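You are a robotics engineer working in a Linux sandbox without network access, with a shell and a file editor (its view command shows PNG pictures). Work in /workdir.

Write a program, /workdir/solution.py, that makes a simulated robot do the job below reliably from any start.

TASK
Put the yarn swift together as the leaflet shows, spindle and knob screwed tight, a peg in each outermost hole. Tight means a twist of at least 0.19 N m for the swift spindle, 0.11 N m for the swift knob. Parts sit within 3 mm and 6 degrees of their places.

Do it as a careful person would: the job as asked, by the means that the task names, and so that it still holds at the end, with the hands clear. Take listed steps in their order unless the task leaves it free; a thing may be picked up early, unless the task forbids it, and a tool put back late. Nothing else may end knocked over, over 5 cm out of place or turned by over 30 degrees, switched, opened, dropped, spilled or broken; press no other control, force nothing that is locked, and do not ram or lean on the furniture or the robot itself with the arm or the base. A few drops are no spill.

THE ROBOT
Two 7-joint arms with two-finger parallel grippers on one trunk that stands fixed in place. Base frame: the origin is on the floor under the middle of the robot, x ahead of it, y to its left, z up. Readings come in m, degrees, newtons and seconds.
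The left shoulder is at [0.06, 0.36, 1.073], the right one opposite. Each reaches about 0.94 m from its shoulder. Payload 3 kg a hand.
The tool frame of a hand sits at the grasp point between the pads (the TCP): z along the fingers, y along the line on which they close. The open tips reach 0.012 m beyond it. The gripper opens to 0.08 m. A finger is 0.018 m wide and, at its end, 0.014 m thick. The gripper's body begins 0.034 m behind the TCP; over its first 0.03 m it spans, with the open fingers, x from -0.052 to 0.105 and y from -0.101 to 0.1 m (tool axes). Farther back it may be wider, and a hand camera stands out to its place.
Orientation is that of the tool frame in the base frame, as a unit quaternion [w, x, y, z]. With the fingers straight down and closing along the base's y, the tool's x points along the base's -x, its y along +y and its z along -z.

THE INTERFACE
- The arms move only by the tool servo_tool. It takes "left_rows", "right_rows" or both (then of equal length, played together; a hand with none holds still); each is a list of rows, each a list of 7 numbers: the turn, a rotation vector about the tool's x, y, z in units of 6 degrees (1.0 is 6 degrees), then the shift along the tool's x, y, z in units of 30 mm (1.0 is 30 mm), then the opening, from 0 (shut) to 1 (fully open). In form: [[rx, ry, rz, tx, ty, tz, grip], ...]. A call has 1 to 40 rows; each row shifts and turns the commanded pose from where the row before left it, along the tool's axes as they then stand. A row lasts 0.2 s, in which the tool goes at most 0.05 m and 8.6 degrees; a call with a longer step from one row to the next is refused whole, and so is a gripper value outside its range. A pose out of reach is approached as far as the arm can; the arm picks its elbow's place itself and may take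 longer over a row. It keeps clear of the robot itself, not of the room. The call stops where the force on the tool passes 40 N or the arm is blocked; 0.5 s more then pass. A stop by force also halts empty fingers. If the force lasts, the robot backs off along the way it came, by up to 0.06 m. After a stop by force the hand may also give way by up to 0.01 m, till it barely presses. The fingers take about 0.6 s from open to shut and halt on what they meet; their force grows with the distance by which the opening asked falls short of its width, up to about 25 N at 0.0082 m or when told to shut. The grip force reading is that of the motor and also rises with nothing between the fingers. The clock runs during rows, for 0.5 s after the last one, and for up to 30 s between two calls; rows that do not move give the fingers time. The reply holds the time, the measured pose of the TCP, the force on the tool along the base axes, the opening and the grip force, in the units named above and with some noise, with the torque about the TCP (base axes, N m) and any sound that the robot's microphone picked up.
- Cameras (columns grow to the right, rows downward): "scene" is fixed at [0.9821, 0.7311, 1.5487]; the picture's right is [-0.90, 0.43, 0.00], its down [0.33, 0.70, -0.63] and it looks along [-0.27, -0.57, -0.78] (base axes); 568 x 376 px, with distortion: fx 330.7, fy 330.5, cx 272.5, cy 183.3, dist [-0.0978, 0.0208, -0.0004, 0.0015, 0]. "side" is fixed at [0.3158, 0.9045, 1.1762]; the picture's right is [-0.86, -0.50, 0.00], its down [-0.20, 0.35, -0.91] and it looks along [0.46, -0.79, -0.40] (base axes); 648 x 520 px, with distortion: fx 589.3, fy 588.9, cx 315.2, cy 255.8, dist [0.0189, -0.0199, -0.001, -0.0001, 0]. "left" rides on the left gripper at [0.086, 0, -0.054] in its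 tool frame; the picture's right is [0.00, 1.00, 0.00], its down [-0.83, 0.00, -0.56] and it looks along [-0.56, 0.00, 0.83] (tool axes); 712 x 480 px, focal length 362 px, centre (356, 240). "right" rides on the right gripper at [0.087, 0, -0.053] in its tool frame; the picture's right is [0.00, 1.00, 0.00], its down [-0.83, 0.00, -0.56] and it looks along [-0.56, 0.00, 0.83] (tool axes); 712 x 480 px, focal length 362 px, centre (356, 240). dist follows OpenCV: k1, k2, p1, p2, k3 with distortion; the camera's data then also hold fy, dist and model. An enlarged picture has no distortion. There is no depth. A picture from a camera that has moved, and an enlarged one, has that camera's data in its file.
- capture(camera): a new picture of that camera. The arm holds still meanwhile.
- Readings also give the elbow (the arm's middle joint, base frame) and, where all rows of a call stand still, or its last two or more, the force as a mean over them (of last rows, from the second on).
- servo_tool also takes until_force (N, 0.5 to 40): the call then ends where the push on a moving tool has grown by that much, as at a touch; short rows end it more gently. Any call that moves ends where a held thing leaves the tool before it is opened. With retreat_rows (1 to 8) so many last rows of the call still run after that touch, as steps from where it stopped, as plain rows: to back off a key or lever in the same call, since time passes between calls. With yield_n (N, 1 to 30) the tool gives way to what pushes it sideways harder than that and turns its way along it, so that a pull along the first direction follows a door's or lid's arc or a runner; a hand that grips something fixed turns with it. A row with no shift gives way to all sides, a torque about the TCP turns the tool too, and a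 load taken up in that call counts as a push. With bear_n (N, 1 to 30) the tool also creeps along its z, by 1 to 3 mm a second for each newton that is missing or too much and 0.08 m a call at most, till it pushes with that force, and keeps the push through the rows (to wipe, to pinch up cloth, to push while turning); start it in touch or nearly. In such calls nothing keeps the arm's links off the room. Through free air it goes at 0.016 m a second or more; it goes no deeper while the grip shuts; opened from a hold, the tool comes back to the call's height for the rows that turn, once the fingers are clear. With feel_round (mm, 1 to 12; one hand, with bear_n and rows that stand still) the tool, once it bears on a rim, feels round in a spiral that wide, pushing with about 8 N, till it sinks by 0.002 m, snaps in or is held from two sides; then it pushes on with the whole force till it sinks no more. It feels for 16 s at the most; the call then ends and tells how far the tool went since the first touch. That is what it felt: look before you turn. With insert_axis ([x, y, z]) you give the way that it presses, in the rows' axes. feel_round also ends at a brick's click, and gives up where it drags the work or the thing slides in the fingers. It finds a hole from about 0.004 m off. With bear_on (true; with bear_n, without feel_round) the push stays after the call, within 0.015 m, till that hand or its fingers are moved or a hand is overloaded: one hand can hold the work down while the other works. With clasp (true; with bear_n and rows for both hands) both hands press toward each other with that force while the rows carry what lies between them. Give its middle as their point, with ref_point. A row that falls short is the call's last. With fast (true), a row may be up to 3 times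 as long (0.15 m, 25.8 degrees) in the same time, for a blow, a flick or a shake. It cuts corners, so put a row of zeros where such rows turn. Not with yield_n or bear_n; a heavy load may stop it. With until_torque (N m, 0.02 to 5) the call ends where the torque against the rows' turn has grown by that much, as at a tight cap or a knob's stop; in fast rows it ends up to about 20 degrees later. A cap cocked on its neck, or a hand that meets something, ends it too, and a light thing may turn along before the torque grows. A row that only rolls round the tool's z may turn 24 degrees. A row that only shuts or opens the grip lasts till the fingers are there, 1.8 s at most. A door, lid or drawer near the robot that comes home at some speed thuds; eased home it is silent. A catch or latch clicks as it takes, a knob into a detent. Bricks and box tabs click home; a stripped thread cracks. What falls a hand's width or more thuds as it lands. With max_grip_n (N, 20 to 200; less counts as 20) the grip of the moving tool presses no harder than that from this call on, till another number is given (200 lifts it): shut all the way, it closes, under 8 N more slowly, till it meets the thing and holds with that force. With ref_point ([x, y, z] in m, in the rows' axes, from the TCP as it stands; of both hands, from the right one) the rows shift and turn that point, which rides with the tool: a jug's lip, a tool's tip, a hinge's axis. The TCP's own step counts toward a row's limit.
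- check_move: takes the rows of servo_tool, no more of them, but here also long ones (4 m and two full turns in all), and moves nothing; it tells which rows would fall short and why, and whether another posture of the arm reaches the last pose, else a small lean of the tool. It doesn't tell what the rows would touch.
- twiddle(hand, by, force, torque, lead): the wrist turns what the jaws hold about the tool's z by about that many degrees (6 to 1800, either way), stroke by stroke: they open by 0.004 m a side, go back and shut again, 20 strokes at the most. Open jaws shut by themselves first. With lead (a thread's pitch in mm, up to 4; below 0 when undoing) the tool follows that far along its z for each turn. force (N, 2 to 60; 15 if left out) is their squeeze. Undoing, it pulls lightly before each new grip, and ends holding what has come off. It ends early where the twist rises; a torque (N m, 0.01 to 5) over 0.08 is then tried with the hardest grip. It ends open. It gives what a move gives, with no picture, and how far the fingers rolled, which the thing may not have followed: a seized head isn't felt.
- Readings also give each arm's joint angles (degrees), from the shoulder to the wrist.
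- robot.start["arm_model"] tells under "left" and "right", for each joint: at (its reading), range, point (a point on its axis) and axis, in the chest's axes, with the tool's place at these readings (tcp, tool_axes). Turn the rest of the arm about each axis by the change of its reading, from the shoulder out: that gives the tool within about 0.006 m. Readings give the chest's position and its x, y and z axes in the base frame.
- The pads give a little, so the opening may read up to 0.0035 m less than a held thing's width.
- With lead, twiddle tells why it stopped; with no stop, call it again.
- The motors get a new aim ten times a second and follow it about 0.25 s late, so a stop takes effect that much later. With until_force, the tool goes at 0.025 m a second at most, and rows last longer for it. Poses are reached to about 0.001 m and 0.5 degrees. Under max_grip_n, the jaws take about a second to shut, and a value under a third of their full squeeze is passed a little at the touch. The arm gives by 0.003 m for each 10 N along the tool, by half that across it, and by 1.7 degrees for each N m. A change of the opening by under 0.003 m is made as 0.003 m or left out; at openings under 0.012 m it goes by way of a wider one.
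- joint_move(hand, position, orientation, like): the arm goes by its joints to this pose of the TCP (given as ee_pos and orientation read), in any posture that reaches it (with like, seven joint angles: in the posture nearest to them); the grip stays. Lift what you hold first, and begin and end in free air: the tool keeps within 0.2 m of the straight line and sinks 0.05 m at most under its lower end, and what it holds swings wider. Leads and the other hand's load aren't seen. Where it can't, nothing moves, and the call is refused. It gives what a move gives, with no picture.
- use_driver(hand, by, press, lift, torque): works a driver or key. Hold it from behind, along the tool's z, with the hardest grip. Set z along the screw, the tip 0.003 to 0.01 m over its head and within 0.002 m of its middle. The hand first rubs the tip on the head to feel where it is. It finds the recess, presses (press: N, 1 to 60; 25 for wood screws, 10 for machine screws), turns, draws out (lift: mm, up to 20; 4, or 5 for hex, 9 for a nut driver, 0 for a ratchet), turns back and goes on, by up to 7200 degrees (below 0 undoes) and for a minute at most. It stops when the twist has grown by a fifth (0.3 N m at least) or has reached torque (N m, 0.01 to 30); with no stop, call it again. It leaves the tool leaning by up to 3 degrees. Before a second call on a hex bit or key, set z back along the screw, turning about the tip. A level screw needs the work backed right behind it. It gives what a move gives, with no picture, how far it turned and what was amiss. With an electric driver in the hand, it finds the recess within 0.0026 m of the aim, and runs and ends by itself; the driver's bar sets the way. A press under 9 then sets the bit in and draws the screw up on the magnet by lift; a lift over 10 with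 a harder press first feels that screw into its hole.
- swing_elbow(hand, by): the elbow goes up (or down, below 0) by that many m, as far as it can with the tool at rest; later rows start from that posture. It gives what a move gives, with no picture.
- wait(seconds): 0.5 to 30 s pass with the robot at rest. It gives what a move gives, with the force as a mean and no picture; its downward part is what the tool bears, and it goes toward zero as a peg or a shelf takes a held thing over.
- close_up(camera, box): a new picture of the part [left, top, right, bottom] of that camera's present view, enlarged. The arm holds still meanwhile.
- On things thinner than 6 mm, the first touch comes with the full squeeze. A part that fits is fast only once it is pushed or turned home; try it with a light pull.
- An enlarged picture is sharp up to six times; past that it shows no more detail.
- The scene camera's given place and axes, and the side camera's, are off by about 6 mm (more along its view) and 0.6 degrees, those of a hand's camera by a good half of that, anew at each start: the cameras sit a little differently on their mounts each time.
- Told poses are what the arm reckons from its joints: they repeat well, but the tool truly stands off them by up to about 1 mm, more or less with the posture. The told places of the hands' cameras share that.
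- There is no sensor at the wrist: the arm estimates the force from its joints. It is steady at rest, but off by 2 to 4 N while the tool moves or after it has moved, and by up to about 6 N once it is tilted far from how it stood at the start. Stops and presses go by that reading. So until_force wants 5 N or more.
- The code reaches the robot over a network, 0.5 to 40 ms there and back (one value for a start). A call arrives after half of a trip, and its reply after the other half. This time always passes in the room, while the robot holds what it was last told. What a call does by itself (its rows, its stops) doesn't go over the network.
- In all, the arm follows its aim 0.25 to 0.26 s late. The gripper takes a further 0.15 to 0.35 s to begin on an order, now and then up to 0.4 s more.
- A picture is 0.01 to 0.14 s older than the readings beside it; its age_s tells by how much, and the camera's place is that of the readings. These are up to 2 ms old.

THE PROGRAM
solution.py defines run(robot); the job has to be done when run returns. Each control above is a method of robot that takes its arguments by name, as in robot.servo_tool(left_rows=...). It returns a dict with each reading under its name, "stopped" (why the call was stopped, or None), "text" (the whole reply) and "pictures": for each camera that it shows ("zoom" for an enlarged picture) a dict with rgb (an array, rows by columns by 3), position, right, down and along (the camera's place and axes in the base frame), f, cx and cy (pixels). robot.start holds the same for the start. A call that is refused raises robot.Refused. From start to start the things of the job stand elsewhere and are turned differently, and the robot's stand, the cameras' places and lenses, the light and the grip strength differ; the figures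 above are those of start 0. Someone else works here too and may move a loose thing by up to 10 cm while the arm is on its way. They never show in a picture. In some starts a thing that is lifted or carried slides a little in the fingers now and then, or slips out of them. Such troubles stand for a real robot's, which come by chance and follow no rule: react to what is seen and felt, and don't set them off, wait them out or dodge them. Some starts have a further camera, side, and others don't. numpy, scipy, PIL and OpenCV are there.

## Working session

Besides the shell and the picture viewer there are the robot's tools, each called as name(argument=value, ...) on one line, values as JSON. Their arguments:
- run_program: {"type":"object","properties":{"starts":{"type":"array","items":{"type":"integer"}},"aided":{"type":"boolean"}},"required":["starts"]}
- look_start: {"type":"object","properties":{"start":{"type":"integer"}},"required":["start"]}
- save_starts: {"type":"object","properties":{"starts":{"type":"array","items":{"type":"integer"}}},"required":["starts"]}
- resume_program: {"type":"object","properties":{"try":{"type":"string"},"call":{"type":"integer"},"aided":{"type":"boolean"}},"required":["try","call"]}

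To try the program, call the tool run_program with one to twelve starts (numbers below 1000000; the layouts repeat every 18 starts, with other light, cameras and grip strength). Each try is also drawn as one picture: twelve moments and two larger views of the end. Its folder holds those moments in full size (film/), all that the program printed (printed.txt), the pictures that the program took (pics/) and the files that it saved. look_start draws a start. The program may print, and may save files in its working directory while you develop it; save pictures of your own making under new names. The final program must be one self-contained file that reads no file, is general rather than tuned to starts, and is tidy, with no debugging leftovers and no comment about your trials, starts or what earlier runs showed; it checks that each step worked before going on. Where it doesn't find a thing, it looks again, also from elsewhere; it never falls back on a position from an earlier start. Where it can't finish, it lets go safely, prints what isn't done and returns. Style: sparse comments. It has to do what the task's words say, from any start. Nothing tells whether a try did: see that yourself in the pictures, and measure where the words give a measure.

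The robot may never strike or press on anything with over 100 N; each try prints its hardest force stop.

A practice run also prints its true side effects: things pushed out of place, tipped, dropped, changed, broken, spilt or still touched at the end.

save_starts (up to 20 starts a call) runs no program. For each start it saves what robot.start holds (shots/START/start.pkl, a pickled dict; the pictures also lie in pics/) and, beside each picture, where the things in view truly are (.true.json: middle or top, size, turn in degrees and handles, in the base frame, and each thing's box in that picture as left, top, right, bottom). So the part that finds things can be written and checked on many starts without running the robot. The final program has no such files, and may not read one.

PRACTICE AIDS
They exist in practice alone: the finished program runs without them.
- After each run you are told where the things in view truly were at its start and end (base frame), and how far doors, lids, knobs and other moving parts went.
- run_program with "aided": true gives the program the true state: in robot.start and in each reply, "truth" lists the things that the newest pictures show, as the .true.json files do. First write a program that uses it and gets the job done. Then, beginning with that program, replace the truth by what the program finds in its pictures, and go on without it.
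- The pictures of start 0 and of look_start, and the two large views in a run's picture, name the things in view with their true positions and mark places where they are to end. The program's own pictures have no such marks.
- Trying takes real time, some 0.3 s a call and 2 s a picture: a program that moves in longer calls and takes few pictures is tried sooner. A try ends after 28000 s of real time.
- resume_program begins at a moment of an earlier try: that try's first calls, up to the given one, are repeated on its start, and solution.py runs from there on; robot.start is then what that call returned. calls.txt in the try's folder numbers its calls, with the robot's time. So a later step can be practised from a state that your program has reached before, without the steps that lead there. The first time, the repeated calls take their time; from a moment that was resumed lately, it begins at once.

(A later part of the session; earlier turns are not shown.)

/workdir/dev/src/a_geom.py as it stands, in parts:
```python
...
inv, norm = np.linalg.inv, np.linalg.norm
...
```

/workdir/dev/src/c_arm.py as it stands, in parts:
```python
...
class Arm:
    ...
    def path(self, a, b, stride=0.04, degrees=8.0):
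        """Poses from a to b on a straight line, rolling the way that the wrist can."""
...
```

```bash
cd /workdir; cat > dev/pegs3.py <<'E'
import sys,pickle,glob,os,numpy as np,subprocess
def load_all(path):
    out=[]; f=open(path,'rb')
    while True:
        try: out.append(pickle.load(f))
        except EOFError: return out
np.set_printoptions(precision=1,suppress=True,linewidth=200)
for run in sys.argv[1:]:
    R=load_all(f'{run}/replies.pkl')
    prev=None; last=None; lastn=None
    for n,r in enumerate(R):
        if n==0 or not r[2].get('truth'): continue
        t=r[2]['truth']
        pegs=[x for x in t if x['name']=='yarn peg' and x['centre'][2]>0.825 and x['centre'][2]<0.84]
        if not pegs: continue
        arms={x['name']:x for x in t if 'arm' in x['name']}
        o=[]
        for p in pegs:
            c=np.array(p['centre']); best=None
            for k,a in arms.items():
                yaw=np.radians(a.get('turn',a.get('yaw',0)))
                for s in(-1,1):
                    h=np.array(a['centre'])+s*0.16*np.array([np.cos(yaw),np.sin(yaw),0])
                    d=c-h
                    if best is None or np.linalg.norm(d[:2])<np.linalg.norm(best[1][:2]): best=(k,d,s)
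            if best and np.linalg.norm(best[1][:2])<0.012: o.append((best[0][0]+str(best[2]),p.get('tilt'),f"{c*1000} t{p.get('tilt')} {best[0][0]}{best[1]*1000} armtilt{arms[best[0]]['tilt']}"))
        key=sorted((a[0],b) for a,b,_ in o if b>=3)
        if key!=prev and (key or prev): print(os.path.basename(run),lastn,'->',n,r[0],' | '.join(x[2] for x in o))
        prev=key; lastn=n
E
python3 dev/pegs3.py runs/028_* runs/029_* runs/030_* runs/034_* runs/035_*
```

```text
028_start19 577 -> 578 servo_tool [924. 139. 835.] t4 l[ 0.5  2.3 41. ] armtilt0 | [733.  14. 835.] t5 u[ 2.  -0.1 41. ] armtilt1
028_start19 603 -> 604 servo_tool [923. 136. 835.] t0 l[-0.5 -0.7 41. ] armtilt0 | [732.  14. 835.] t5 u[ 3.7 -0.8 41. ] armtilt1 | [610. 204. 835.] t1 l[-0.5  0.7 41. ] armtilt0
028_start19 620 -> 621 servo_tool [812. 324. 835.] t1 l[ 0.9  0.2 41. ] armtilt0 | [922. 129. 835.] t1 u[ 0.5  0.4 41. ] armtilt0 | [723.  16. 835.] t0 l[ 0.1 -0.2 41. ] armtilt0
028_start22 679 -> 680 servo_tool [899. 149. 839.] t3 l[-2.4  0.3 45. ] armtilt1 | [720.  13. 835.] t3 u[-0.7  0.4 41. ] armtilt1 | [584. 192. 835.] t0 l[-0.6 -1.3 41. ] armtilt1
028_start22 680 -> 681 servo_tool [901. 149. 838.] t1 l[-0.4  0.3 44. ] armtilt1 | [721.  13. 835.] t1 u[ 0.3  0.4 41. ] armtilt1 | [584. 193. 836.] t0 l[-0.6 -0.3 42. ] armtilt1
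028_start22 728 -> 729 servo_tool [766. 330. 835.] t0 l[ 0.7  0.6 41. ] armtilt0 | [897. 149. 836.] t6 u[-4.4  0.3 42. ] armtilt0 | [721.  12. 835.] t0 l[ 0.3 -0.6 41. ] armtilt0
028_start22 742 -> 743 servo_tool [765. 330. 835.] t0 l[-0.3  0.6 41. ] armtilt0 | [897. 151. 837.] t7 u[-4.4  1.3 43. ] armtilt1 | [722.  12. 835.] t0 l[ 1.3 -0.6 41. ] armtilt0 | [583. 192. 838.] t1 u[-1.6 -2.3 44. ] armtilt1
028_start22 747 -> 748 servo_tool [765. 330. 835.] t0 l[-0.3  0.6 41. ] armtilt0 | [897. 150. 836.] t6 u[-4.4  0.3 42. ] armtilt0 | [722.  12. 835.] t0 l[ 1.3 -0.6 41. ] armtilt0 | [584. 194. 834.] t0 u[-0.6 -0.3 40. ] armtilt0
028_start7 604 -> 605 servo_tool [819. 309. 835.] t3 l[-2.1  1.7 41. ] armtilt0 | [888.  89. 834.] t1 u[ 2.1  0.6 40. ] armtilt0 | [671.  24. 835.] t0 l[ 0.1 -0.7 41. ] armtilt0
028_start7 605 -> 606 servo_tool [821. 308. 835.] t0 l[-0.1  0.7 41. ] armtilt0 | [887.  88. 834.] t0 u[ 1.1 -0.4 40. ] armtilt0 | [671.  24. 835.] t0 l[ 0.1 -0.7 41. ] armtilt0
029_start24 565 -> 566 servo_tool [702.  20. 835.] t6 u[-3.6  0.2 40. ] armtilt4 | [602. 220. 835.] t0 l[-0.8 -1.4 40. ] armtilt4
029_start24 566 -> 567 servo_tool [703.  19. 834.] t5 u[-2.6 -0.8 40. ] armtilt3 | [602. 220. 834.] t0 l[-0.8 -1.4 40. ] armtilt3
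029_start24 569 -> 570 servo_tool [908. 120. 835.] t4 l[ 0.8 -2.6 41. ] armtilt0 | [706.  19. 834.] t0 u[-2.2  0.  40. ] armtilt0
029_start24 581 -> 582 servo_tool [907. 125. 836.] t0 l[-0.  -0.2 42. ] armtilt0 | [708.  18. 833.] t1 u[-0.2 -1.  39. ] armtilt1 | [600. 218. 839.] t1 l[-1.  -0.8 45. ] armtilt0
029_start26 596 -> 597 servo_tool [885.  57. 835.] t5 l[ 4.   1.8 41. ] armtilt0 | [671. 296. 835.] t0 l[-0.  -0.8 41. ] armtilt0
029_start26 623 -> 624 servo_tool [885.  57. 835.] t6 l[ 4.   1.8 41. ] armtilt0 | [671. 296. 835.] t0 l[-0.  -0.8 41. ] armtilt0 | [657.  68. 835.] t0 u[-0.1 -0.9 41. ] armtilt0
029_start26 640 -> 641 servo_tool [658.  63. 835.] t7 l[ 0.  -4.9 41. ] armtilt0 | [893. 285. 835.] t1 l[ 1.  -1.1 41. ] armtilt0 | [664. 292. 835.] t0 u[ 0.1 -0.1 41. ] armtilt0
029_start26 651 -> 652 servo_tool [657.  64. 835.] t8 l[ 0.9 -5.9 41. ] armtilt0 | [894. 284. 835.] t0 l[ 0.1 -0.1 41. ] armtilt0 | [665. 293. 834.] t0 u[-0.9 -1.  40. ] armtilt0
029_start28 624 -> 625 servo_tool [822. 309. 835.] t5 l[-1.1  1.2 41. ] armtilt0 | [899.  97. 836.] t1 u[ 1.   0.6 42. ] armtilt0 | [683.  21. 835.] t1 l[ 0.1  0.8 41. ] armtilt0 | [609. 233. 834.] t1 u[ 1.   1.4 40. ] armtilt0
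029_start28 625 -> 626 servo_tool [823. 308. 835.] t0 l[-0.1  0.2 41. ] armtilt0 | [899.  98. 836.] t1 u[ 1.   1.6 42. ] armtilt0 | [684.  20. 835.] t0 l[ 1.1 -0.2 41. ] armtilt0 | [608. 230. 834.] t0 u[ 0.  -1.6 40. ] armtilt0
029_start31 625 -> 626 servo_tool [830. 325. 835.] t1 l[ 1.9 -0.8 41. ] armtilt0 | [900. 110. 836.] t3 u[ 0.7  3.1 42. ] armtilt0 | [688.  39. 835.] t1 l[ 0.1  0.8 41. ] armtilt0
029_start31 626 -> 627 servo_tool [829. 326. 835.] t0 l[ 0.9  0.2 41. ] armtilt0 | [899. 108. 836.] t0 u[-0.3  1.1 42. ] armtilt0 | [687.  39. 835.] t0 l[-0.9  0.8 41. ] armtilt0
029_start31 668 -> 669 servo_tool [811. 334. 835.] t0 l[ 0.9 -0.3 41. ] armtilt0 | [910. 134. 836.] t1 u[-0.2  0.4 42. ] armtilt0 | [707.  31. 835.] t2 l[ 1.1 -0.7 41. ] armtilt0 | [604. 230. 834.] t3 u[-1.8 -2.4 40. ] armtilt0
029_start31 669 -> 670 servo_tool [810. 334. 835.] t0 l[-0.1 -0.3 41. ] armtilt0 | [910. 135. 836.] t0 u[-0.2  1.4 42. ] armtilt0 | [706.  32. 835.] t0 l[ 0.1  0.3 41. ] armtilt0 | [605. 232. 834.] t0 u[-0.8 -0.4 40. ] armtilt0
029_start33 701 -> 702 servo_tool [807. 373. 835.] t1 l[-0.8 -0.  41. ] armtilt0 | [917. 180. 834.] t3 u[ 1.5  1.4 40. ] armtilt0 | [715.  67. 835.] t1 l[ 0.8  0.  41. ] armtilt0 | [607. 263. 836.] t1 u[ 0.5  1.6 42. ] armtilt0
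029_start33 702 -> 703 servo_tool [806. 374. 835.] t0 l[ 0.9  0.2 41. ] armtilt0 | [916. 178. 834.] t0 u[ 0.5 -0.6 40. ] armtilt0 | [716.  66. 835.] t0 l[-0.9 -0.2 41. ] armtilt0 | [607. 262. 836.] t0 u[ 0.5  0.6 42. ] armtilt0
030_start37 863 -> 864 servo_tool [834. 306. 835.] t3 l[-1.1  0.2 41. ] armtilt3 | [623. 230. 838.] t1 u[ 0.6 -4.6 43. ] armtilt4
030_start37 864 -> 865 servo_tool [833. 306. 835.] t4 l[-3.6  1.4 40. ] armtilt4 | [623. 230. 836.] t1 u[ 0.6 -4.6 41. ] armtilt4
030_start37 865 -> 866 servo_tool [832. 307. 835.] t7 l[-4.6  2.4 40. ] armtilt4 | [623. 230. 836.] t1 u[ 0.6 -4.6 41. ] armtilt4
030_start37 868 -> 869 servo_tool [839. 304. 834.] t0 l[ 1.4  0.4 40. ] armtilt0 | [907.  91. 834.] t5 u[-0.6  2.6 40. ] armtilt0
030_start37 880 -> 881 servo_tool [835. 305. 835.] t2 l[-2.6  0.4 41. ] armtilt2 | [623. 231. 839.] t2 u[ 0.6 -3.6 44. ] armtilt4
030_start37 881 -> 882 servo_tool [831. 307. 835.] t11 l[-6.6  2.4 40. ] armtilt4 | [624. 232. 836.] t2 u[ 1.6 -2.6 41. ] armtilt4
030_start37 885 -> 886 servo_tool [837. 306. 835.] t6 l[-3.1  3.7 41. ] armtilt0 | [906.  91. 834.] t6 u[-0.3  5.1 40. ] armtilt0
030_start37 897 -> 898 servo_tool [833. 307. 834.] t7 l[-3.1  2.2 40. ] armtilt0 | [623. 230. 838.] t1 u[ 0.8 -1.1 43. ] armtilt2
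030_start37 899 -> 900 servo_tool [833. 307. 834.] t8 l[-5.6  3.4 40. ] armtilt1 | [624. 232. 834.] t1 u[ 0.6 -1.6 39. ] armtilt3
030_start37 902 -> 903 servo_tool [834. 309. 834.] t7 l[-1.1  3.2 40. ] armtilt0 | [912.  92. 832.] t5 u[ 3.2  1.1 38. ] armtilt1
030_start37 914 -> 915 servo_tool [831. 310. 835.] t9 l[-5.1  5.2 41. ] armtilt2 | [622. 227. 838.] t2 u[ 1.  -1.6 43. ] armtilt3
030_start37 915 -> 916 servo_tool [831. 311. 835.] t10 l[-4.1  6.2 41. ] armtilt3 | [623. 228. 836.] t2 u[ 0.8 -3.1 41. ] armtilt4
030_start37 916 -> 917 servo_tool [830. 311. 835.] t11 l[-5.1  6.2 40. ] armtilt4 | [623. 228. 835.] t2 u[ 0.8 -3.1 40. ] armtilt4
030_start37 919 -> 920 servo_tool [836. 308. 835.] t7 l[-2.6  4.4 41. ] armtilt0 | [907.  93. 834.] t7 u[-1.6  4.6 40. ] armtilt0
030_start44 765 -> 766 servo_tool [778.  41. 835.] t0 l[-0.6  0.8 41. ] armtilt0 | [627. 210. 835.] t4 u[-0.6 -3.9 41. ] armtilt0
030_start44 766 -> 767 servo_tool [778.  41. 835.] t0 l[-0.6  0.8 41. ] armtilt0 | [626. 210. 835.] t5 u[-1.6 -3.9 41. ] armtilt0
030_start44 796 -> 797 servo_tool [778.  41. 835.] t0 l[-0.6  0.8 41. ] armtilt0 | [626. 210. 835.] t4 u[-1.6 -3.9 41. ] armtilt0
030_start44 824 -> 825 servo_tool [797. 360. 835.] t0 l[ 1.6  0.2 41. ] armtilt0 | [778.  41. 835.] t0 l[-0.6  0.8 41. ] armtilt0 | [627. 211. 835.] t3 u[-0.6 -2.9 41. ] armtilt0
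030_start44 825 -> 826 servo_tool [794. 449. 834.] t1 l[ 0.8  0.4 40. ] armtilt1 | [770. 130. 836.] t1 l[-0.8  0.6 42. ] armtilt1 | [623. 304. 834.] t1 u[ 0.4  1.1 40. ] armtilt1
030_start44 915 -> 916 servo_tool [803. 324. 835.] t4 l[-2.4  0.8 41. ] armtilt0 | [706.  19. 835.] t0 l[-0.6  0.2 41. ] armtilt0 | [907. 117. 835.] t0 u[ 0.6  0.7 41. ] armtilt0 | [604. 224. 835.] t1 u[-1.6 -1.7 41. ] armtilt0
030_start44 916 -> 917 servo_tool [806. 324. 835.] t0 l[ 0.6  0.8 41. ] armtilt0 | [706.  19. 835.] t0 l[-0.6  0.2 41. ] armtilt0 | [907. 117. 835.] t0 u[ 0.6  0.7 41. ] armtilt0 | [605. 225. 835.] t0 u[-0.6 -0.7 41. ] armtilt0
030_start46 696 -> 697 servo_tool [925. 130. 835.] t0 l[ 0.1  1.  41. ] armtilt0 | [733.   9. 835.] t5 u[ 2.7 -0.8 41. ] armtilt0
030_start46 725 -> 726 servo_tool [925. 129. 835.] t0 l[ 0.1 -0.  41. ] armtilt0 | [733.   9. 835.] t4 u[ 2.7 -0.8 41. ] armtilt0 | [613. 200. 835.] t0 l[-0.1 -1.  41. ] armtilt0
030_start46 739 -> 740 servo_tool [816. 318. 835.] t0 l[ 0.2 -0.  41. ] armtilt0 | [924. 121. 834.] t1 u[ 0.5 -2.6 40. ] armtilt0 | [723.  11. 835.] t0 l[ 0.8 -1.  41. ] armtilt0
030_start46 781 -> 782 servo_tool [617. 215. 835.] t2 l[-0.8 -0.4 41. ] armtilt0 | [816. 319. 834.] t2 u[-0.8 -0.  40. ] armtilt0 | [923. 119. 835.] t6 l[ 0.8  2.4 41. ] armtilt0
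030_start46 797 -> 798 servo_tool [615. 206. 835.] t3 l[-0.5 -1.4 41. ] armtilt0 | [815. 320. 834.] t0 u[ 0.9  0.2 40. ] armtilt0 | [925. 123. 835.] t0 l[ 0.5 -1.6 41. ] armtilt0
030_start46 798 -> 799 servo_tool [583. 305. 835.] t0 l[-0.7 -0.1 41. ] armtilt0 | [785. 406. 834.] t0 u[-1.1  0.7 40. ] armtilt0 | [887. 202. 835.] t0 l[ 0.7  1.1 41. ] armtilt0
030_start46 844 -> 845 servo_tool [581. 301. 835.] t3 l[-0.8 -0.4 41. ] armtilt3 | [886. 200. 835.] t3 l[-0.2 -2.6 41. ] armtilt3 | [682. 102. 837.] t1 u[-2.6  1.2 42. ] armtilt4
030_start46 847 -> 848 servo_tool [582. 304. 835.] t0 l[-0.8  1.6 41. ] armtilt0 | [783. 402. 834.] t5 u[-0.4 -3.2 40. ] armtilt0 | [887. 203. 835.] t0 l[-0.2 -0.6 41. ] armtilt0
030_start46 860 -> 861 servo_tool [583. 305. 835.] t0 l[ 0.3 -0.1 41. ] armtilt0 | [788. 405. 834.] t1 u[-0.7  1.6 40. ] armtilt0 | [886. 201. 835.] t0 l[ 0.7  0.1 41. ] armtilt0 | [681. 102. 839.] t1 u[ 1.7 -0.6 45. ] armtilt0
030_start46 879 -> 880 servo_tool [606. 226. 835.] t0 l[ 0.4  0.3 41. ] armtilt0 | [810. 323. 835.] t0 u[-0.7  0.6 41. ] armtilt0 | [903. 118. 835.] t6 l[-3.4  1.7 41. ] armtilt0 | [702.  22. 835.] t1 u[ 0.7  0.4 41. ] armtilt0
030_start46 890 -> 891 servo_tool [754. 332. 835.] t0 l[ 0.8 -1.  41. ] armtilt0 | [916. 178. 836.] t0 u[ 0.1 -0.6 42. ] armtilt0 | [762.  16. 835.] t8 l[ 3.2  3.  41. ] armtilt0 | [596. 167. 834.] t0 u[-0.1 -0.4 40. ] armtilt0
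030_start49 743 -> 744 servo_tool [908. 149. 835.] t6 l[ 0.4  2.8 41. ] armtilt0 | [727.  14. 834.] t4 u[ 2. -2. 40.] armtilt0
030_start49 744 -> 745 servo_tool [908. 149. 835.] t6 l[ 0.4  2.8 41. ] armtilt0 | [725.  15. 834.] t0 u[ 0. -1. 40.] armtilt0
030_start49 858 -> 859 servo_tool [732.  15. 835.] t0 l[-1.3  0.1 41. ] armtilt0 | [590. 189. 834.] t2 u[-0.6  1.1 40. ] armtilt0 | [905. 163. 836.] t8 u[-4.4  2.9 42. ] armtilt0 | [766. 333. 835.] t2 l[-0.7 -0.1 41. ] armtilt0
034_start39 555 -> 556 servo_tool [927. 142. 835.] t4 l[ 0.9  2.5 41. ] armtilt0 | [737.  13. 835.] t5 u[ 1.3 -0.5 41. ] armtilt0
034_start39 556 -> 557 servo_tool [926. 139. 835.] t0 l[-0.1 -0.5 41. ] armtilt0 | [737.  13. 835.] t5 u[ 4.  -1.1 41. ] armtilt0
034_start39 582 -> 583 servo_tool [926. 139. 835.] t0 l[-0.1 -0.5 41. ] armtilt0 | [737.  13. 835.] t4 u[ 4.  -1.1 41. ] armtilt0 | [612. 200. 835.] t1 l[ 0.1 -0.5 41. ] armtilt0
034_start39 586 -> 587 servo_tool [926. 139. 835.] t0 l[-0.1 -0.5 41. ] armtilt0 | [734.  14. 834.] t0 u[ 1.  -0.1 40. ] armtilt0 | [612. 201. 835.] t0 l[ 0.1  0.5 41. ] armtilt0
034_start39 601 -> 602 servo_tool [806. 326. 835.] t6 l[-4.4  1.5 41. ] armtilt0 | [925. 132. 834.] t1 u[ 0.1 -2.  40. ] armtilt0 | [732.  14. 835.] t5 l[ 4.4 -1.5 41. ] armtilt0
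034_start39 647 -> 648 servo_tool [800. 327. 835.] t6 l[-5.   1.1 41. ] armtilt0 | [926. 136. 834.] t0 u[ 0.5 -0.7 40. ] armtilt0 | [733.  14. 835.] t0 l[-0.  -0.1 41. ] armtilt0 | [613. 204. 836.] t0 u[ 0.5  0.7 42. ] armtilt0
034_start45 742 -> 743 servo_tool [780. 326. 835.] t3 l[-2.3  0.6 41. ] armtilt0 | [919. 143. 834.] t1 u[-0.4 -1.7 40. ] armtilt0 | [738.   9. 835.] t1 l[ 0.3  0.4 41. ] armtilt0 | [603. 190. 836.] t1 u[ 0.4  0.7 42. ] armtilt0
034_start45 743 -> 744 servo_tool [782. 326. 835.] t0 l[-0.3  0.6 41. ] armtilt0 | [919. 144. 834.] t0 u[-0.4 -0.7 40. ] armtilt0 | [738.   9. 835.] t0 l[ 0.3  0.4 41. ] armtilt0 | [603. 190. 836.] t0 u[ 0.4  0.7 42. ] armtilt0
034_start47 639 -> 640 servo_tool [917. 141. 835.] t3 l[-0.5  1.4 41. ] armtilt0 | [718.  26. 834.] t3 u[ 1.8 -2.  40. ] armtilt0
034_start47 640 -> 641 servo_tool [917. 139. 835.] t0 l[-0.5 -0.6 41. ] armtilt0 | [717.  27. 834.] t0 u[ 0.8 -1.  40. ] armtilt0
034_start47 682 -> 683 servo_tool [815. 332. 835.] t1 l[-0.1 -0.3 41. ] armtilt0 | [916. 131. 834.] t2 u[-0.  -3.2 40. ] armtilt0 | [715.  28. 835.] t5 l[ 4.1 -1.7 41. ] armtilt0
034_start47 727 -> 728 servo_tool [796. 338. 835.] t1 l[-0.3  0.5 41. ] armtilt0 | [920. 147. 834.] t2 u[ 1.1  2.  40. ] armtilt0 | [730.  24. 835.] t3 l[ 0.3 -0.5 41. ] armtilt0 | [607. 216. 836.] t2 u[-0.1 -1.  42. ] armtilt0
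034_start47 728 -> 729 servo_tool [797. 337. 835.] t0 l[ 0.7 -0.5 41. ] armtilt0 | [919. 145. 834.] t0 u[ 0.1 -0.  40. ] armtilt0 | [728.  24. 835.] t0 l[-1.7 -0.5 41. ] armtilt0 | [607. 217. 836.] t0 u[-0.1  0.  42. ] armtilt0
034_start48 618 -> 619 servo_tool [779. 330. 835.] t0 l[-0.8  0.4 41. ] armtilt0 | [913. 144. 834.] t5 u[ 3.4 -0.2 40. ] armtilt0 | [725.  14. 835.] t0 l[ 0.8 -0.4 41. ] armtilt0 | [595. 199. 836.] t1 u[ 0.6 -0.8 42. ] armtilt0
034_start48 619 -> 620 servo_tool [780. 330. 835.] t0 l[ 0.2  0.4 41. ] armtilt0 | [914. 144. 834.] t6 u[ 4.4 -0.2 40. ] armtilt0 | [725.  14. 835.] t0 l[ 0.8 -0.4 41. ] armtilt0 | [595. 199. 836.] t1 u[ 0.6 -0.8 42. ] armtilt0
034_start48 635 -> 636 servo_tool [762. 332. 835.] t2 l[-1.2  0.4 41. ] armtilt0 | [916. 161. 834.] t8 u[ 4.2 -2.6 40. ] armtilt0 | [741.  12. 835.] t1 l[ 0.2 -0.4 41. ] armtilt0 | [593. 179. 836.] t1 u[ 0.8 -1.4 42. ] armtilt0
035_start54 641 -> 642 servo_tool [814. 315. 835.] t3 l[-1.8  1.  41. ] armtilt0 | [921. 110. 835.] t0 u[-0.2 -1.6 41. ] armtilt0 | [723.   7. 835.] t1 l[ 0.8 -1.  41. ] armtilt0 | [617. 210. 835.] t0 u[ 0.2 -0.4 41. ] armtilt0
035_start54 642 -> 643 servo_tool [816. 314. 835.] t0 l[ 0.2 -0.  41. ] armtilt0 | [921. 110. 835.] t0 u[-0.2 -1.6 41. ] armtilt0 | [723.   7. 835.] t0 l[ 0.8 -1.  41. ] armtilt0 | [617. 210. 835.] t0 u[ 0.2 -0.4 41. ] armtilt0
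035_start57 560 -> 561 servo_tool [797. 322. 835.] t0 l[ 0.9 -0.3 41. ] armtilt0 | [894. 115. 836.] t0 u[ 0.6  1.3 42. ] armtilt0 | [694.  19. 835.] t3 l[ 2.1 -0.7 41. ] armtilt0
035_start57 561 -> 562 servo_tool [797. 322. 835.] t0 l[ 0.9 -0.3 41. ] armtilt0 | [894. 115. 836.] t0 u[ 0.6  1.3 42. ] armtilt0 | [692.  20. 835.] t0 l[ 0.1  0.3 41. ] armtilt0
035_start58 685 -> 686 servo_tool [801. 327. 835.] t4 l[-1.5  0.9 41. ] armtilt0 | [930. 144. 835.] t3 u[ 0.4  2.8 41. ] armtilt0 | [742.  12. 835.] t1 l[ 0.5  0.1 41. ] armtilt0
035_start58 686 -> 687 servo_tool [804. 326. 835.] t0 l[ 1.5 -0.1 41. ] armtilt0 | [930. 142. 835.] t0 u[ 0.4  0.8 41. ] armtilt0 | [741.  13. 835.] t0 l[-0.5  1.1 41. ] armtilt0
035_start58 731 -> 732 servo_tool [792. 328. 835.] t1 l[ 0.5  0.2 41. ] armtilt0 | [930. 144. 835.] t1 u[-0.  0. 41.] armtilt0 | [750.  11. 835.] t1 l[-2.5  0.8 41. ] armtilt0 | [614. 192. 835.] t3 u[ 0. -2. 41.] armtilt0
035_start58 732 -> 733 servo_tool [793. 328. 835.] t0 l[ 1.5  0.2 41. ] armtilt0 | [930. 145. 835.] t0 u[-0.  1. 41.] armtilt0 | [751.  11. 835.] t0 l[-1.5  0.8 41. ] armtilt0 | [614. 194. 835.] t0 u[ 0. -0. 41.] armtilt0
035_start62 606 -> 607 servo_tool [923. 108. 835.] t0 l[ 0.2  0.1 41. ] armtilt0 | [724.  -1. 835.] t5 u[ 4.4 -0.8 41. ] armtilt0
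035_start62 631 -> 632 servo_tool [923. 108. 835.] t0 l[ 0.2  0.1 41. ] armtilt0 | [721.   0. 834.] t0 u[-1.2  1.  40. ] armtilt0 | [616. 195. 835.] t1 l[ 0.8 -1.1 41. ] armtilt0
035_start62 648 -> 649 servo_tool [819. 305. 835.] t1 l[-0.4  0.8 41. ] armtilt0 | [923. 106. 834.] t0 u[-0.   0.8 40. ] armtilt0 | [723.  -1. 835.] t5 l[ 2.4 -0.8 41. ] armtilt0
035_start62 690 -> 691 servo_tool [806. 308. 835.] t1 l[ 1.   0.1 41. ] armtilt0 | [926. 118. 834.] t5 u[ 0.8  3.7 40. ] armtilt0 | [737.  -4. 835.] t5 l[ 4.  -0.1 41. ] armtilt0 | [615. 191. 836.] t1 u[ 0.2 -0.7 42. ] armtilt0
035_start67 499 -> 500 servo_tool [919. 110. 835.] t4 l[ 0.6  1.7 41. ] armtilt0 | [708.  14. 834.] t1 u[-0.1 -0.7 40. ] armtilt0
035_start67 500 -> 501 servo_tool [918. 108. 835.] t0 l[-0.4 -0.3 41. ] armtilt0 | [709.  14. 834.] t0 u[-1.7  0.4 40. ] armtilt0
035_start68 494 -> 495 servo_tool [904. 120. 835.] t4 l[ 1.   3.8 41. ] armtilt0 | [707.   9. 836.] t1 u[-1.6  0.5 42. ] armtilt0
035_start68 495 -> 496 servo_tool [903. 117. 835.] t0 l[-0.   0.8 41. ] armtilt0 | [708.   9. 836.] t0 u[-0.6  0.5 42. ] armtilt0
035_start68 538 -> 539 servo_tool [794. 317. 835.] t0 l[-0.1  0.2 41. ] armtilt0 | [905. 119. 836.] t6 u[ 2.   2.8 42. ] armtilt0 | [707.   9. 835.] t0 l[ 1.1 -0.2 41. ] armtilt0
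035_start68 566 -> 567 servo_tool [795. 317. 835.] t1 l[-1.8  1.  41. ] armtilt1 | [704.  10. 835.] t1 l[ 0.8  0.  41. ] armtilt1 | [596. 207. 836.] t0 u[-1.  -2.8 41. ] armtilt4
035_start68 570 -> 571 servo_tool [794. 317. 835.] t0 l[-0.1  0.2 41. ] armtilt0 | [901. 125. 836.] t8 u[-2.8  6.1 42. ] armtilt0 | [707.   9. 835.] t0 l[ 1.1 -0.2 41. ] armtilt0
035_start68 583 -> 584 servo_tool [792. 318. 835.] t0 l[ 0.6  0.5 41. ] armtilt0 | [902. 127. 837.] t9 u[-2.5  5.4 43. ] armtilt1 | [708.   9. 835.] t0 l[-0.6  0.5 41. ] armtilt0 | [594. 205. 837.] t1 u[-1.5  0.6 43. ] armtilt1
035_start68 584 -> 585 servo_tool [792. 318. 835.] t0 l[ 0.6  0.5 41. ] armtilt0 | [902. 127. 836.] t8 u[-2.5  5.4 42. ] armtilt0 | [708.   9. 835.] t0 l[-0.6  0.5 41. ] armtilt0 | [594. 205. 834.] t1 u[-1.5  0.6 40. ] armtilt0
035_start69 617 -> 618 servo_tool [796. 376. 835.] t0 l[ 0.2 -0.  41. ] armtilt0 | [904. 176. 834.] t5 u[ 2.8  2.4 40. ] armtilt0 | [706.  68. 835.] t5 l[ 3.8 -2.  41. ] armtilt0
035_start69 618 -> 619 servo_tool [796. 376. 835.] t0 l[ 0.2 -0.  41. ] armtilt0 | [904. 176. 834.] t4 u[ 2.8  2.4 40. ] armtilt0 | [705.  68. 835.] t5 l[ 2.8 -2.  41. ] armtilt0
035_start69 642 -> 643 servo_tool [795. 377. 835.] t0 l[-0.8  1.  41. ] armtilt0 | [903. 176. 834.] t0 u[ 1.  -0.2 40. ] armtilt0 | [703.  69. 835.] t0 l[ 0.8 -1.  41. ] armtilt0 | [596. 269. 836.] t1 u[ 0.  -0.8 42. ] armtilt0
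035_start74 591 -> 592 servo_tool [929. 129. 835.] t1 l[ 0.5  0.3 41. ] armtilt0 | [738.   6. 835.] t6 u[ 4.7 -0.8 41. ] armtilt1
035_start74 620 -> 621 servo_tool [926. 132. 835.] t6 l[-4.1  0.5 41. ] armtilt0 | [740.   6. 835.] t2 u[ 0.3  0.5 41. ] armtilt0
```

```bash
cd /workdir; for a in "035_start74 586 597" "035_start62 686 694" "034_start48 613 627" "030_start44 760 769" "029_start26 590 599"; do set -- $a; echo "## $1"; awk -v a=$2 -v b=$3 '/^   [0-9]+ /{n=$1} n>=a && n<=b' runs/$1/trace.txt | cut -c1-230; done
```

```text
## 035_start74
   586 servo_t L1 p[785.3,221.6,854.8] F[-0.7,1.2,-1.3] M[-0.04,0.18,0.07] w44.6/0.1 q[4,49,9,77,-9,55,-86] t855.7  | 
   587 capture camera=left pic#137
== refit base[772.8 164.4 739.7] h81.5 l0.0 err[ 0.8  1.4 -0.3] spin-3.2  5 3 -> 0.9058  cpu0.5
   588 servo_t L2 p[785.3,223.1,830.3] F[0.5,0.5,-0.1] M[0.06,0.06,0.14] w44.6/0.1 q[4,51,9,77,-9,52,-86] t857.2  | 
   589 servo_t L6 p[785.1,222.9,808.3] F[-0.4,-0.4,-0.2] M[0.24,0.06,0.17] w44.6/0.0 q[4,54,9,76,-9,51,-86] t858.9 until_force=8 | 
   590 servo_t L3 p[786.1,223.3,799.7] F[0.7,0.1,0.4] M[0.14,0.18,-0.01] w44.6/0.1 q[4,54,9,76,-10,50,-86] t860.0 until_force=8 | 
   591 servo_t L2 p[786.0,223.3,799.6] F[0.7,0.0,0.6] M[0.15,0.19,-0.01] w34.8/0.0 q[4,54,9,76,-10,50,-86] t861.5  | 
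   592 servo_t L32 p[714.4,174.3,800.4] F[-0.2,0.4,-1.0] M[0.27,0.13,0.06] w34.8/0.4 q[23,44,-8,95,9,41,0] t868.4  | 
   593 servo_t L2 p[713.9,174.2,800.2] F[-0.5,0.0,-1.1] M[0.31,0.03,0.15] w43.7/0.1 q[23,44,-8,95,9,41,0] t869.5  | 
   594 servo_t L4 p[713.7,174.2,855.1] F[-0.5,-0.6,-0.1] M[0.13,-0.02,-0.02] w43.7/0.1 q[23,38,-8,96,8,46,1] t870.8  | 
   595 servo_t L1 p[713.8,174.2,855.2] F[-0.5,-0.5,0.1] M[0.12,-0.02,-0.02] w43.7/0.1 q[23,38,-8,96,8,46,1] t871.5  | 
   596 capture camera=left pic#138
== refit base[772.4 163.7 740.2] h81.5 l0.2 err[0.4 0.7 0.2] spin86.4  8 8 -> 0.8354  cpu0.7
== route  peg[ 815.3 -162.   773.9] h-0.1 l0.2 err[ 0.3  1.  -0.1]  -> right c2.3 grip[ 0.  0. 20.] t0 roll-0 seat=True  cpu0.1
== route  peg[ 815.3 -162.   773.9] h-0.1 l0.2 err[ 0.3  1.  -0.1]  -> right c2.3 grip[ 0.  0. 20.] t0 roll-0 seat=True  cpu0.1
== hindrance  peg[ 815.3 -162.   773.9] h-0.1 l0.2 err[ 0.3  1.  -0.1]  ->   cpu0.1
>> fetch [596 t871.5]  peg[ 815.3 -162.   773.9] h-0.1 l0.2 err[ 0.3  1.  -0.1] 
== route  peg[ 815.3 -162.   773.9] h-0.1 l0.2 err[ 0.3  1.  -0.1]  False -> right c2.3 grip[ 0.  0. 20.] t0 roll-0 seat=True  cpu0.1
   597 servo_t L13 p[629.9,560.1,1029.8] F[1.2,-0.4,-1.5] M[0.26,0.09,-0.18] w43.7/0.2 q[1,13,-21,109,5,59,-23] t875.9  | 
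## 035_start62
   686 capture camera=left pic#163
== refit base[769.9 151.7 740.9] h77.1 l0.2 err[ 0.9 -1.3  0.9] spin176.5  5 3 -> 0.6814  cpu0.6
   687 servo_t L2 p[786.4,209.3,832.1] F[0.4,0.9,0.7] M[-0.11,0.11,0.05] w44.5/0.1 q[30,55,-27,74,27,57,73] t1022.4  | 
   688 servo_t L6 p[786.9,208.4,808.0] F[1.1,0.9,0.5] M[-0.19,0.28,-0.01] w44.5/0.1 q[30,58,-26,74,27,54,72] t1024.1 until_force=8 | 
   689 servo_t L2 p[787.1,208.2,800.9] F[0.7,0.4,0.9] M[-0.2,0.16,0.21] w44.5/0.0 q[30,58,-26,74,28,54,72] t1025.0 until_force=8 | 
   690 servo_t L2 p[787.1,208.3,800.9] F[0.8,0.3,0.9] M[-0.21,0.16,0.23] w35.3/0.0 q[30,58,-26,74,28,54,72] t1026.1  | 
   691 servo_t L3 p[782.4,209.7,800.5] F[0.7,1.3,0.0] M[-0.04,0.13,0.11] w35.3/0.0 q[31,58,-27,76,28,53,77] t1027.2  | 
   692 servo_t L2 p[782.5,209.8,800.6] F[0.9,1.2,0.1] M[-0.06,0.15,0.1] w44.5/0.0 q[31,58,-27,76,28,53,77] t1028.5  | 
   693 servo_t L4 p[782.2,210.1,856.1] F[-0.3,0.8,-1.3] M[-0.1,0.14,0.05] w44.5/0.0 q[32,52,-28,77,26,57,77] t1029.8  | 
   694 servo_t L1 p[782.2,210.6,855.7] F[-0.3,0.8,-0.8] M[-0.12,0.03,0.15] w44.5/0.1 q[32,52,-28,77,26,57,77] t1030.6  | 
## 034_start48
   613 capture camera=right pic#141
   614 close_u camera=right box=[263,153,441,273] pic#142
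== refit_load base[751.8 171.8 740. ] h88.4 l0.4 err[-0.2 -0.2 -0. ] spin-8.9 right<peg[595.2 199.4 858.1] h59.2 l0.9 err[0.2 0.4 0.1]>  -> 0.9878 held[-1.3 -0.  -0.4][-0.2  0.8  0.1] cpu0.4
== refit base[751.9 171.6 740.2] h88.4 l0.3 err[-0.1 -0.4  0.2] spin-9.0  5 3 -> 0.8573  cpu0.8
   615 servo_t R2 p[595.6,199.5,873.8] F[0.5,-1.5,0.3] M[0.23,0.27,0.24] w13.5/22.8 q[33,46,15,91,-8,20,-11] t1005.5  | 
   616 servo_t R2 p[594.7,199.1,870.5] F[1.4,-0.9,0.3] M[0.24,0.33,0.32] w13.5/23.0 q[33,46,15,91,-8,19,-11] t1006.5  | 
   617 servo_t R2 p[594.7,199.1,870.6] F[1.2,-0.8,0.2] M[0.24,0.31,0.3] w13.5/23.0 q[33,46,15,91,-8,19,-11] t1007.4  | 
   618 servo_t R2 p[595.8,199.6,871.6] F[0.8,-1.2,-0.3] M[0.26,0.34,0.21] w13.5/23.6 q[33,46,15,91,-8,20,-11] t1008.4  | 
   619 servo_t R11 p[595.2,198.4,855.0] F[1.3,-0.1,0.2] M[0.08,0.32,0.35] w13.5/22.8 q[33,48,15,91,-8,18,-11] t1011.1 until_force=5 | 
   620 servo_t R1 p[595.1,198.8,855.3] F[1.4,-0.1,0.0] M[0.08,0.28,0.33] w13.5/23.7 q[33,48,15,91,-8,18,-11] t1011.9  | 
   621 capture camera=right pic#143
   622 close_u camera=right box=[259,177,447,304] pic#144
== refit_load base[751.9 171.6 740.2] h88.4 l0.3 err[-0.1 -0.4  0.2] spin-9.0 right<peg[595.3 199.4 836.2] h59.2 l0.8 err[0.3 0.4 0.2]>  -> 0.9899 held[-0.8 -0.  -0.7][-0.2  0.1  0.1] cpu0.3
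== refit base[752.1 171.7 740.1] h88.4 l0.3 err[ 0.1 -0.3  0.1] spin-8.5  5 3 -> 0.8755  cpu0.7
   623 servo_t R2 p[595.1,198.8,855.3] F[1.4,-0.2,0.3] M[0.08,0.27,0.33] w26.4/0.1 q[33,48,15,91,-8,18,-11] t1014.4  | 
   624 servo_t R4 p[595.5,198.8,910.4] F[-0.5,-0.4,-0.7] M[0.18,-0.02,0.14] w26.4/0.0 q[32,42,16,92,-7,23,-11] t1015.8  | 
   625 servo_t R1 p[595.5,198.7,910.4] F[-0.5,-0.2,-0.5] M[0.16,0.0,0.14] w26.4/0.0 q[32,42,16,92,-7,23,-11] t1016.5  | 
   626 capture camera=right pic#145
   627 close_u camera=right box=[161,70,539,324] pic#146
== refit base[752.  171.7 740.1] h88.4 l0.3 err[-0.  -0.3  0.1] spin-8.4  5 3 -> 0.873  cpu1.0
== gauge  right peg[595.5 199.4 835.7] h59.0 l0.5 err[ 0.5 -0.6 -0.3] -> -0.001196  cpu1.1
>> finish [627 t1016.5] 
>> shove [627 t1016.5]  8.355
## 030_start44
   760 servo_t L1 p[811.9,254.9,856.8] F[-0.4,0.8,-0.2] M[-0.22,0.0,-0.01] w43.9/0.0 q[4,53,6,69,-6,58,77] t1161.9  | 
   761 capture camera=left pic#169
== refit base[787.7 199.6 739.6] h72.9 l0.1 err[ 0.7 -0.4 -0.4] spin-6.0  5 3 -> 0.7852  cpu0.6
   762 servo_t L2 p[811.9,254.8,829.3] F[1.2,0.8,-0.5] M[-0.15,0.12,0.1] w43.9/0.0 q[4,56,6,69,-6,56,77] t1163.5  | 
   763 servo_t L6 p[811.8,255.0,808.4] F[1.4,2.7,0.1] M[-0.43,0.01,0.2] w43.9/0.1 q[4,58,5,68,-6,54,78] t1165.2 until_force=8 | 
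   764 servo_t L3 p[811.0,255.3,799.5] F[0.5,0.0,0.5] M[-0.13,-0.04,0.17] w43.9/0.1 q[4,59,6,68,-6,54,78] t1166.3 until_force=8 | 
   765 servo_t L2 p[811.1,255.3,799.7] F[0.5,1.2,0.6] M[-0.23,-0.05,0.17] w34.9/0.0 q[4,59,6,68,-6,54,78] t1167.4  | 
   766 servo_t L9 p[789.2,259.7,799.6] F[2.7,1.2,2.8] M[-0.13,0.21,0.16] w34.9/0.1 q[7,53,1,78,-2,49,98] t1169.7  | 
   767 servo_t L2 p[789.2,259.7,799.6] F[2.8,1.1,2.9] M[-0.14,0.22,0.16] w43.9/0.0 q[7,53,1,78,-2,49,98] t1171.0  | 
   768 servo_t L4 p[788.8,259.8,854.2] F[0.8,-0.1,0.8] M[-0.02,-0.04,0.1] w43.9/0.2 q[6,48,3,79,-3,53,99] t1172.3  | 
   769 servo_t L1 p[789.0,259.8,854.3] F[0.8,-0.3,1.0] M[0.0,-0.03,0.11] w43.9/0.1 q[6,48,3,79,-3,53,99] t1173.0  | 
## 029_start26
   590 servo_t L9 p[734.1,218.7,855.2] F[-0.2,-0.7,0.9] M[0.03,0.06,0.16] w44.3/0.0 q[9,40,3,94,-3,47,-32] t861.4  | 
   591 servo_t L1 p[734.1,218.8,855.1] F[0.0,-0.8,0.7] M[0.01,0.09,0.15] w44.3/0.0 q[9,40,3,94,-3,47,-32] t862.1  | 
   592 capture camera=left pic#140
== refit base[775.  177.4 738.7] h43.9 l0.4 err[-1.   0.4 -1.3] spin0.5  5 3 -> 0.8931  cpu0.5
   593 servo_t L2 p[733.7,219.5,829.2] F[0.3,0.5,0.3] M[-0.2,0.02,0.11] w44.3/0.0 q[10,42,3,94,-4,45,-32] t863.7  | 
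   594 servo_t L6 p[733.6,219.5,807.4] F[-1.1,0.8,0.1] M[-0.05,-0.18,0.36] w44.3/0.1 q[9,44,3,93,-3,44,-32] t865.4 until_force=8 | 
   595 servo_t L2 p[732.9,220.2,799.3] F[-0.4,0.3,0.3] M[-0.01,0.1,0.17] w44.3/0.0 q[10,45,2,93,-4,43,-31] t866.3 until_force=8 | 
   596 servo_t L2 p[732.9,220.1,799.0] F[0.1,0.6,0.4] M[-0.01,0.16,0.16] w35.3/0.1 q[10,45,2,93,-4,43,-31] t867.5  | 
   597 servo_t L32 p[733.6,136.1,800.4] F[-0.5,-0.1,-1.1] M[-0.1,0.03,0.08] w35.3/0.0 q[29,50,-14,85,16,47,54] t874.4  | 
   598 servo_t L2 p[733.6,136.1,800.4] F[-0.6,0.0,-1.3] M[-0.12,0.0,0.07] w44.3/0.0 q[29,50,-14,85,16,47,54] t875.7  | 
   599 servo_t L4 p[734.0,136.3,854.7] F[-0.5,-0.4,2.0] M[0.03,0.11,0.11] w44.3/0.1 q[30,44,-15,86,14,51,55] t877.0  | 
```

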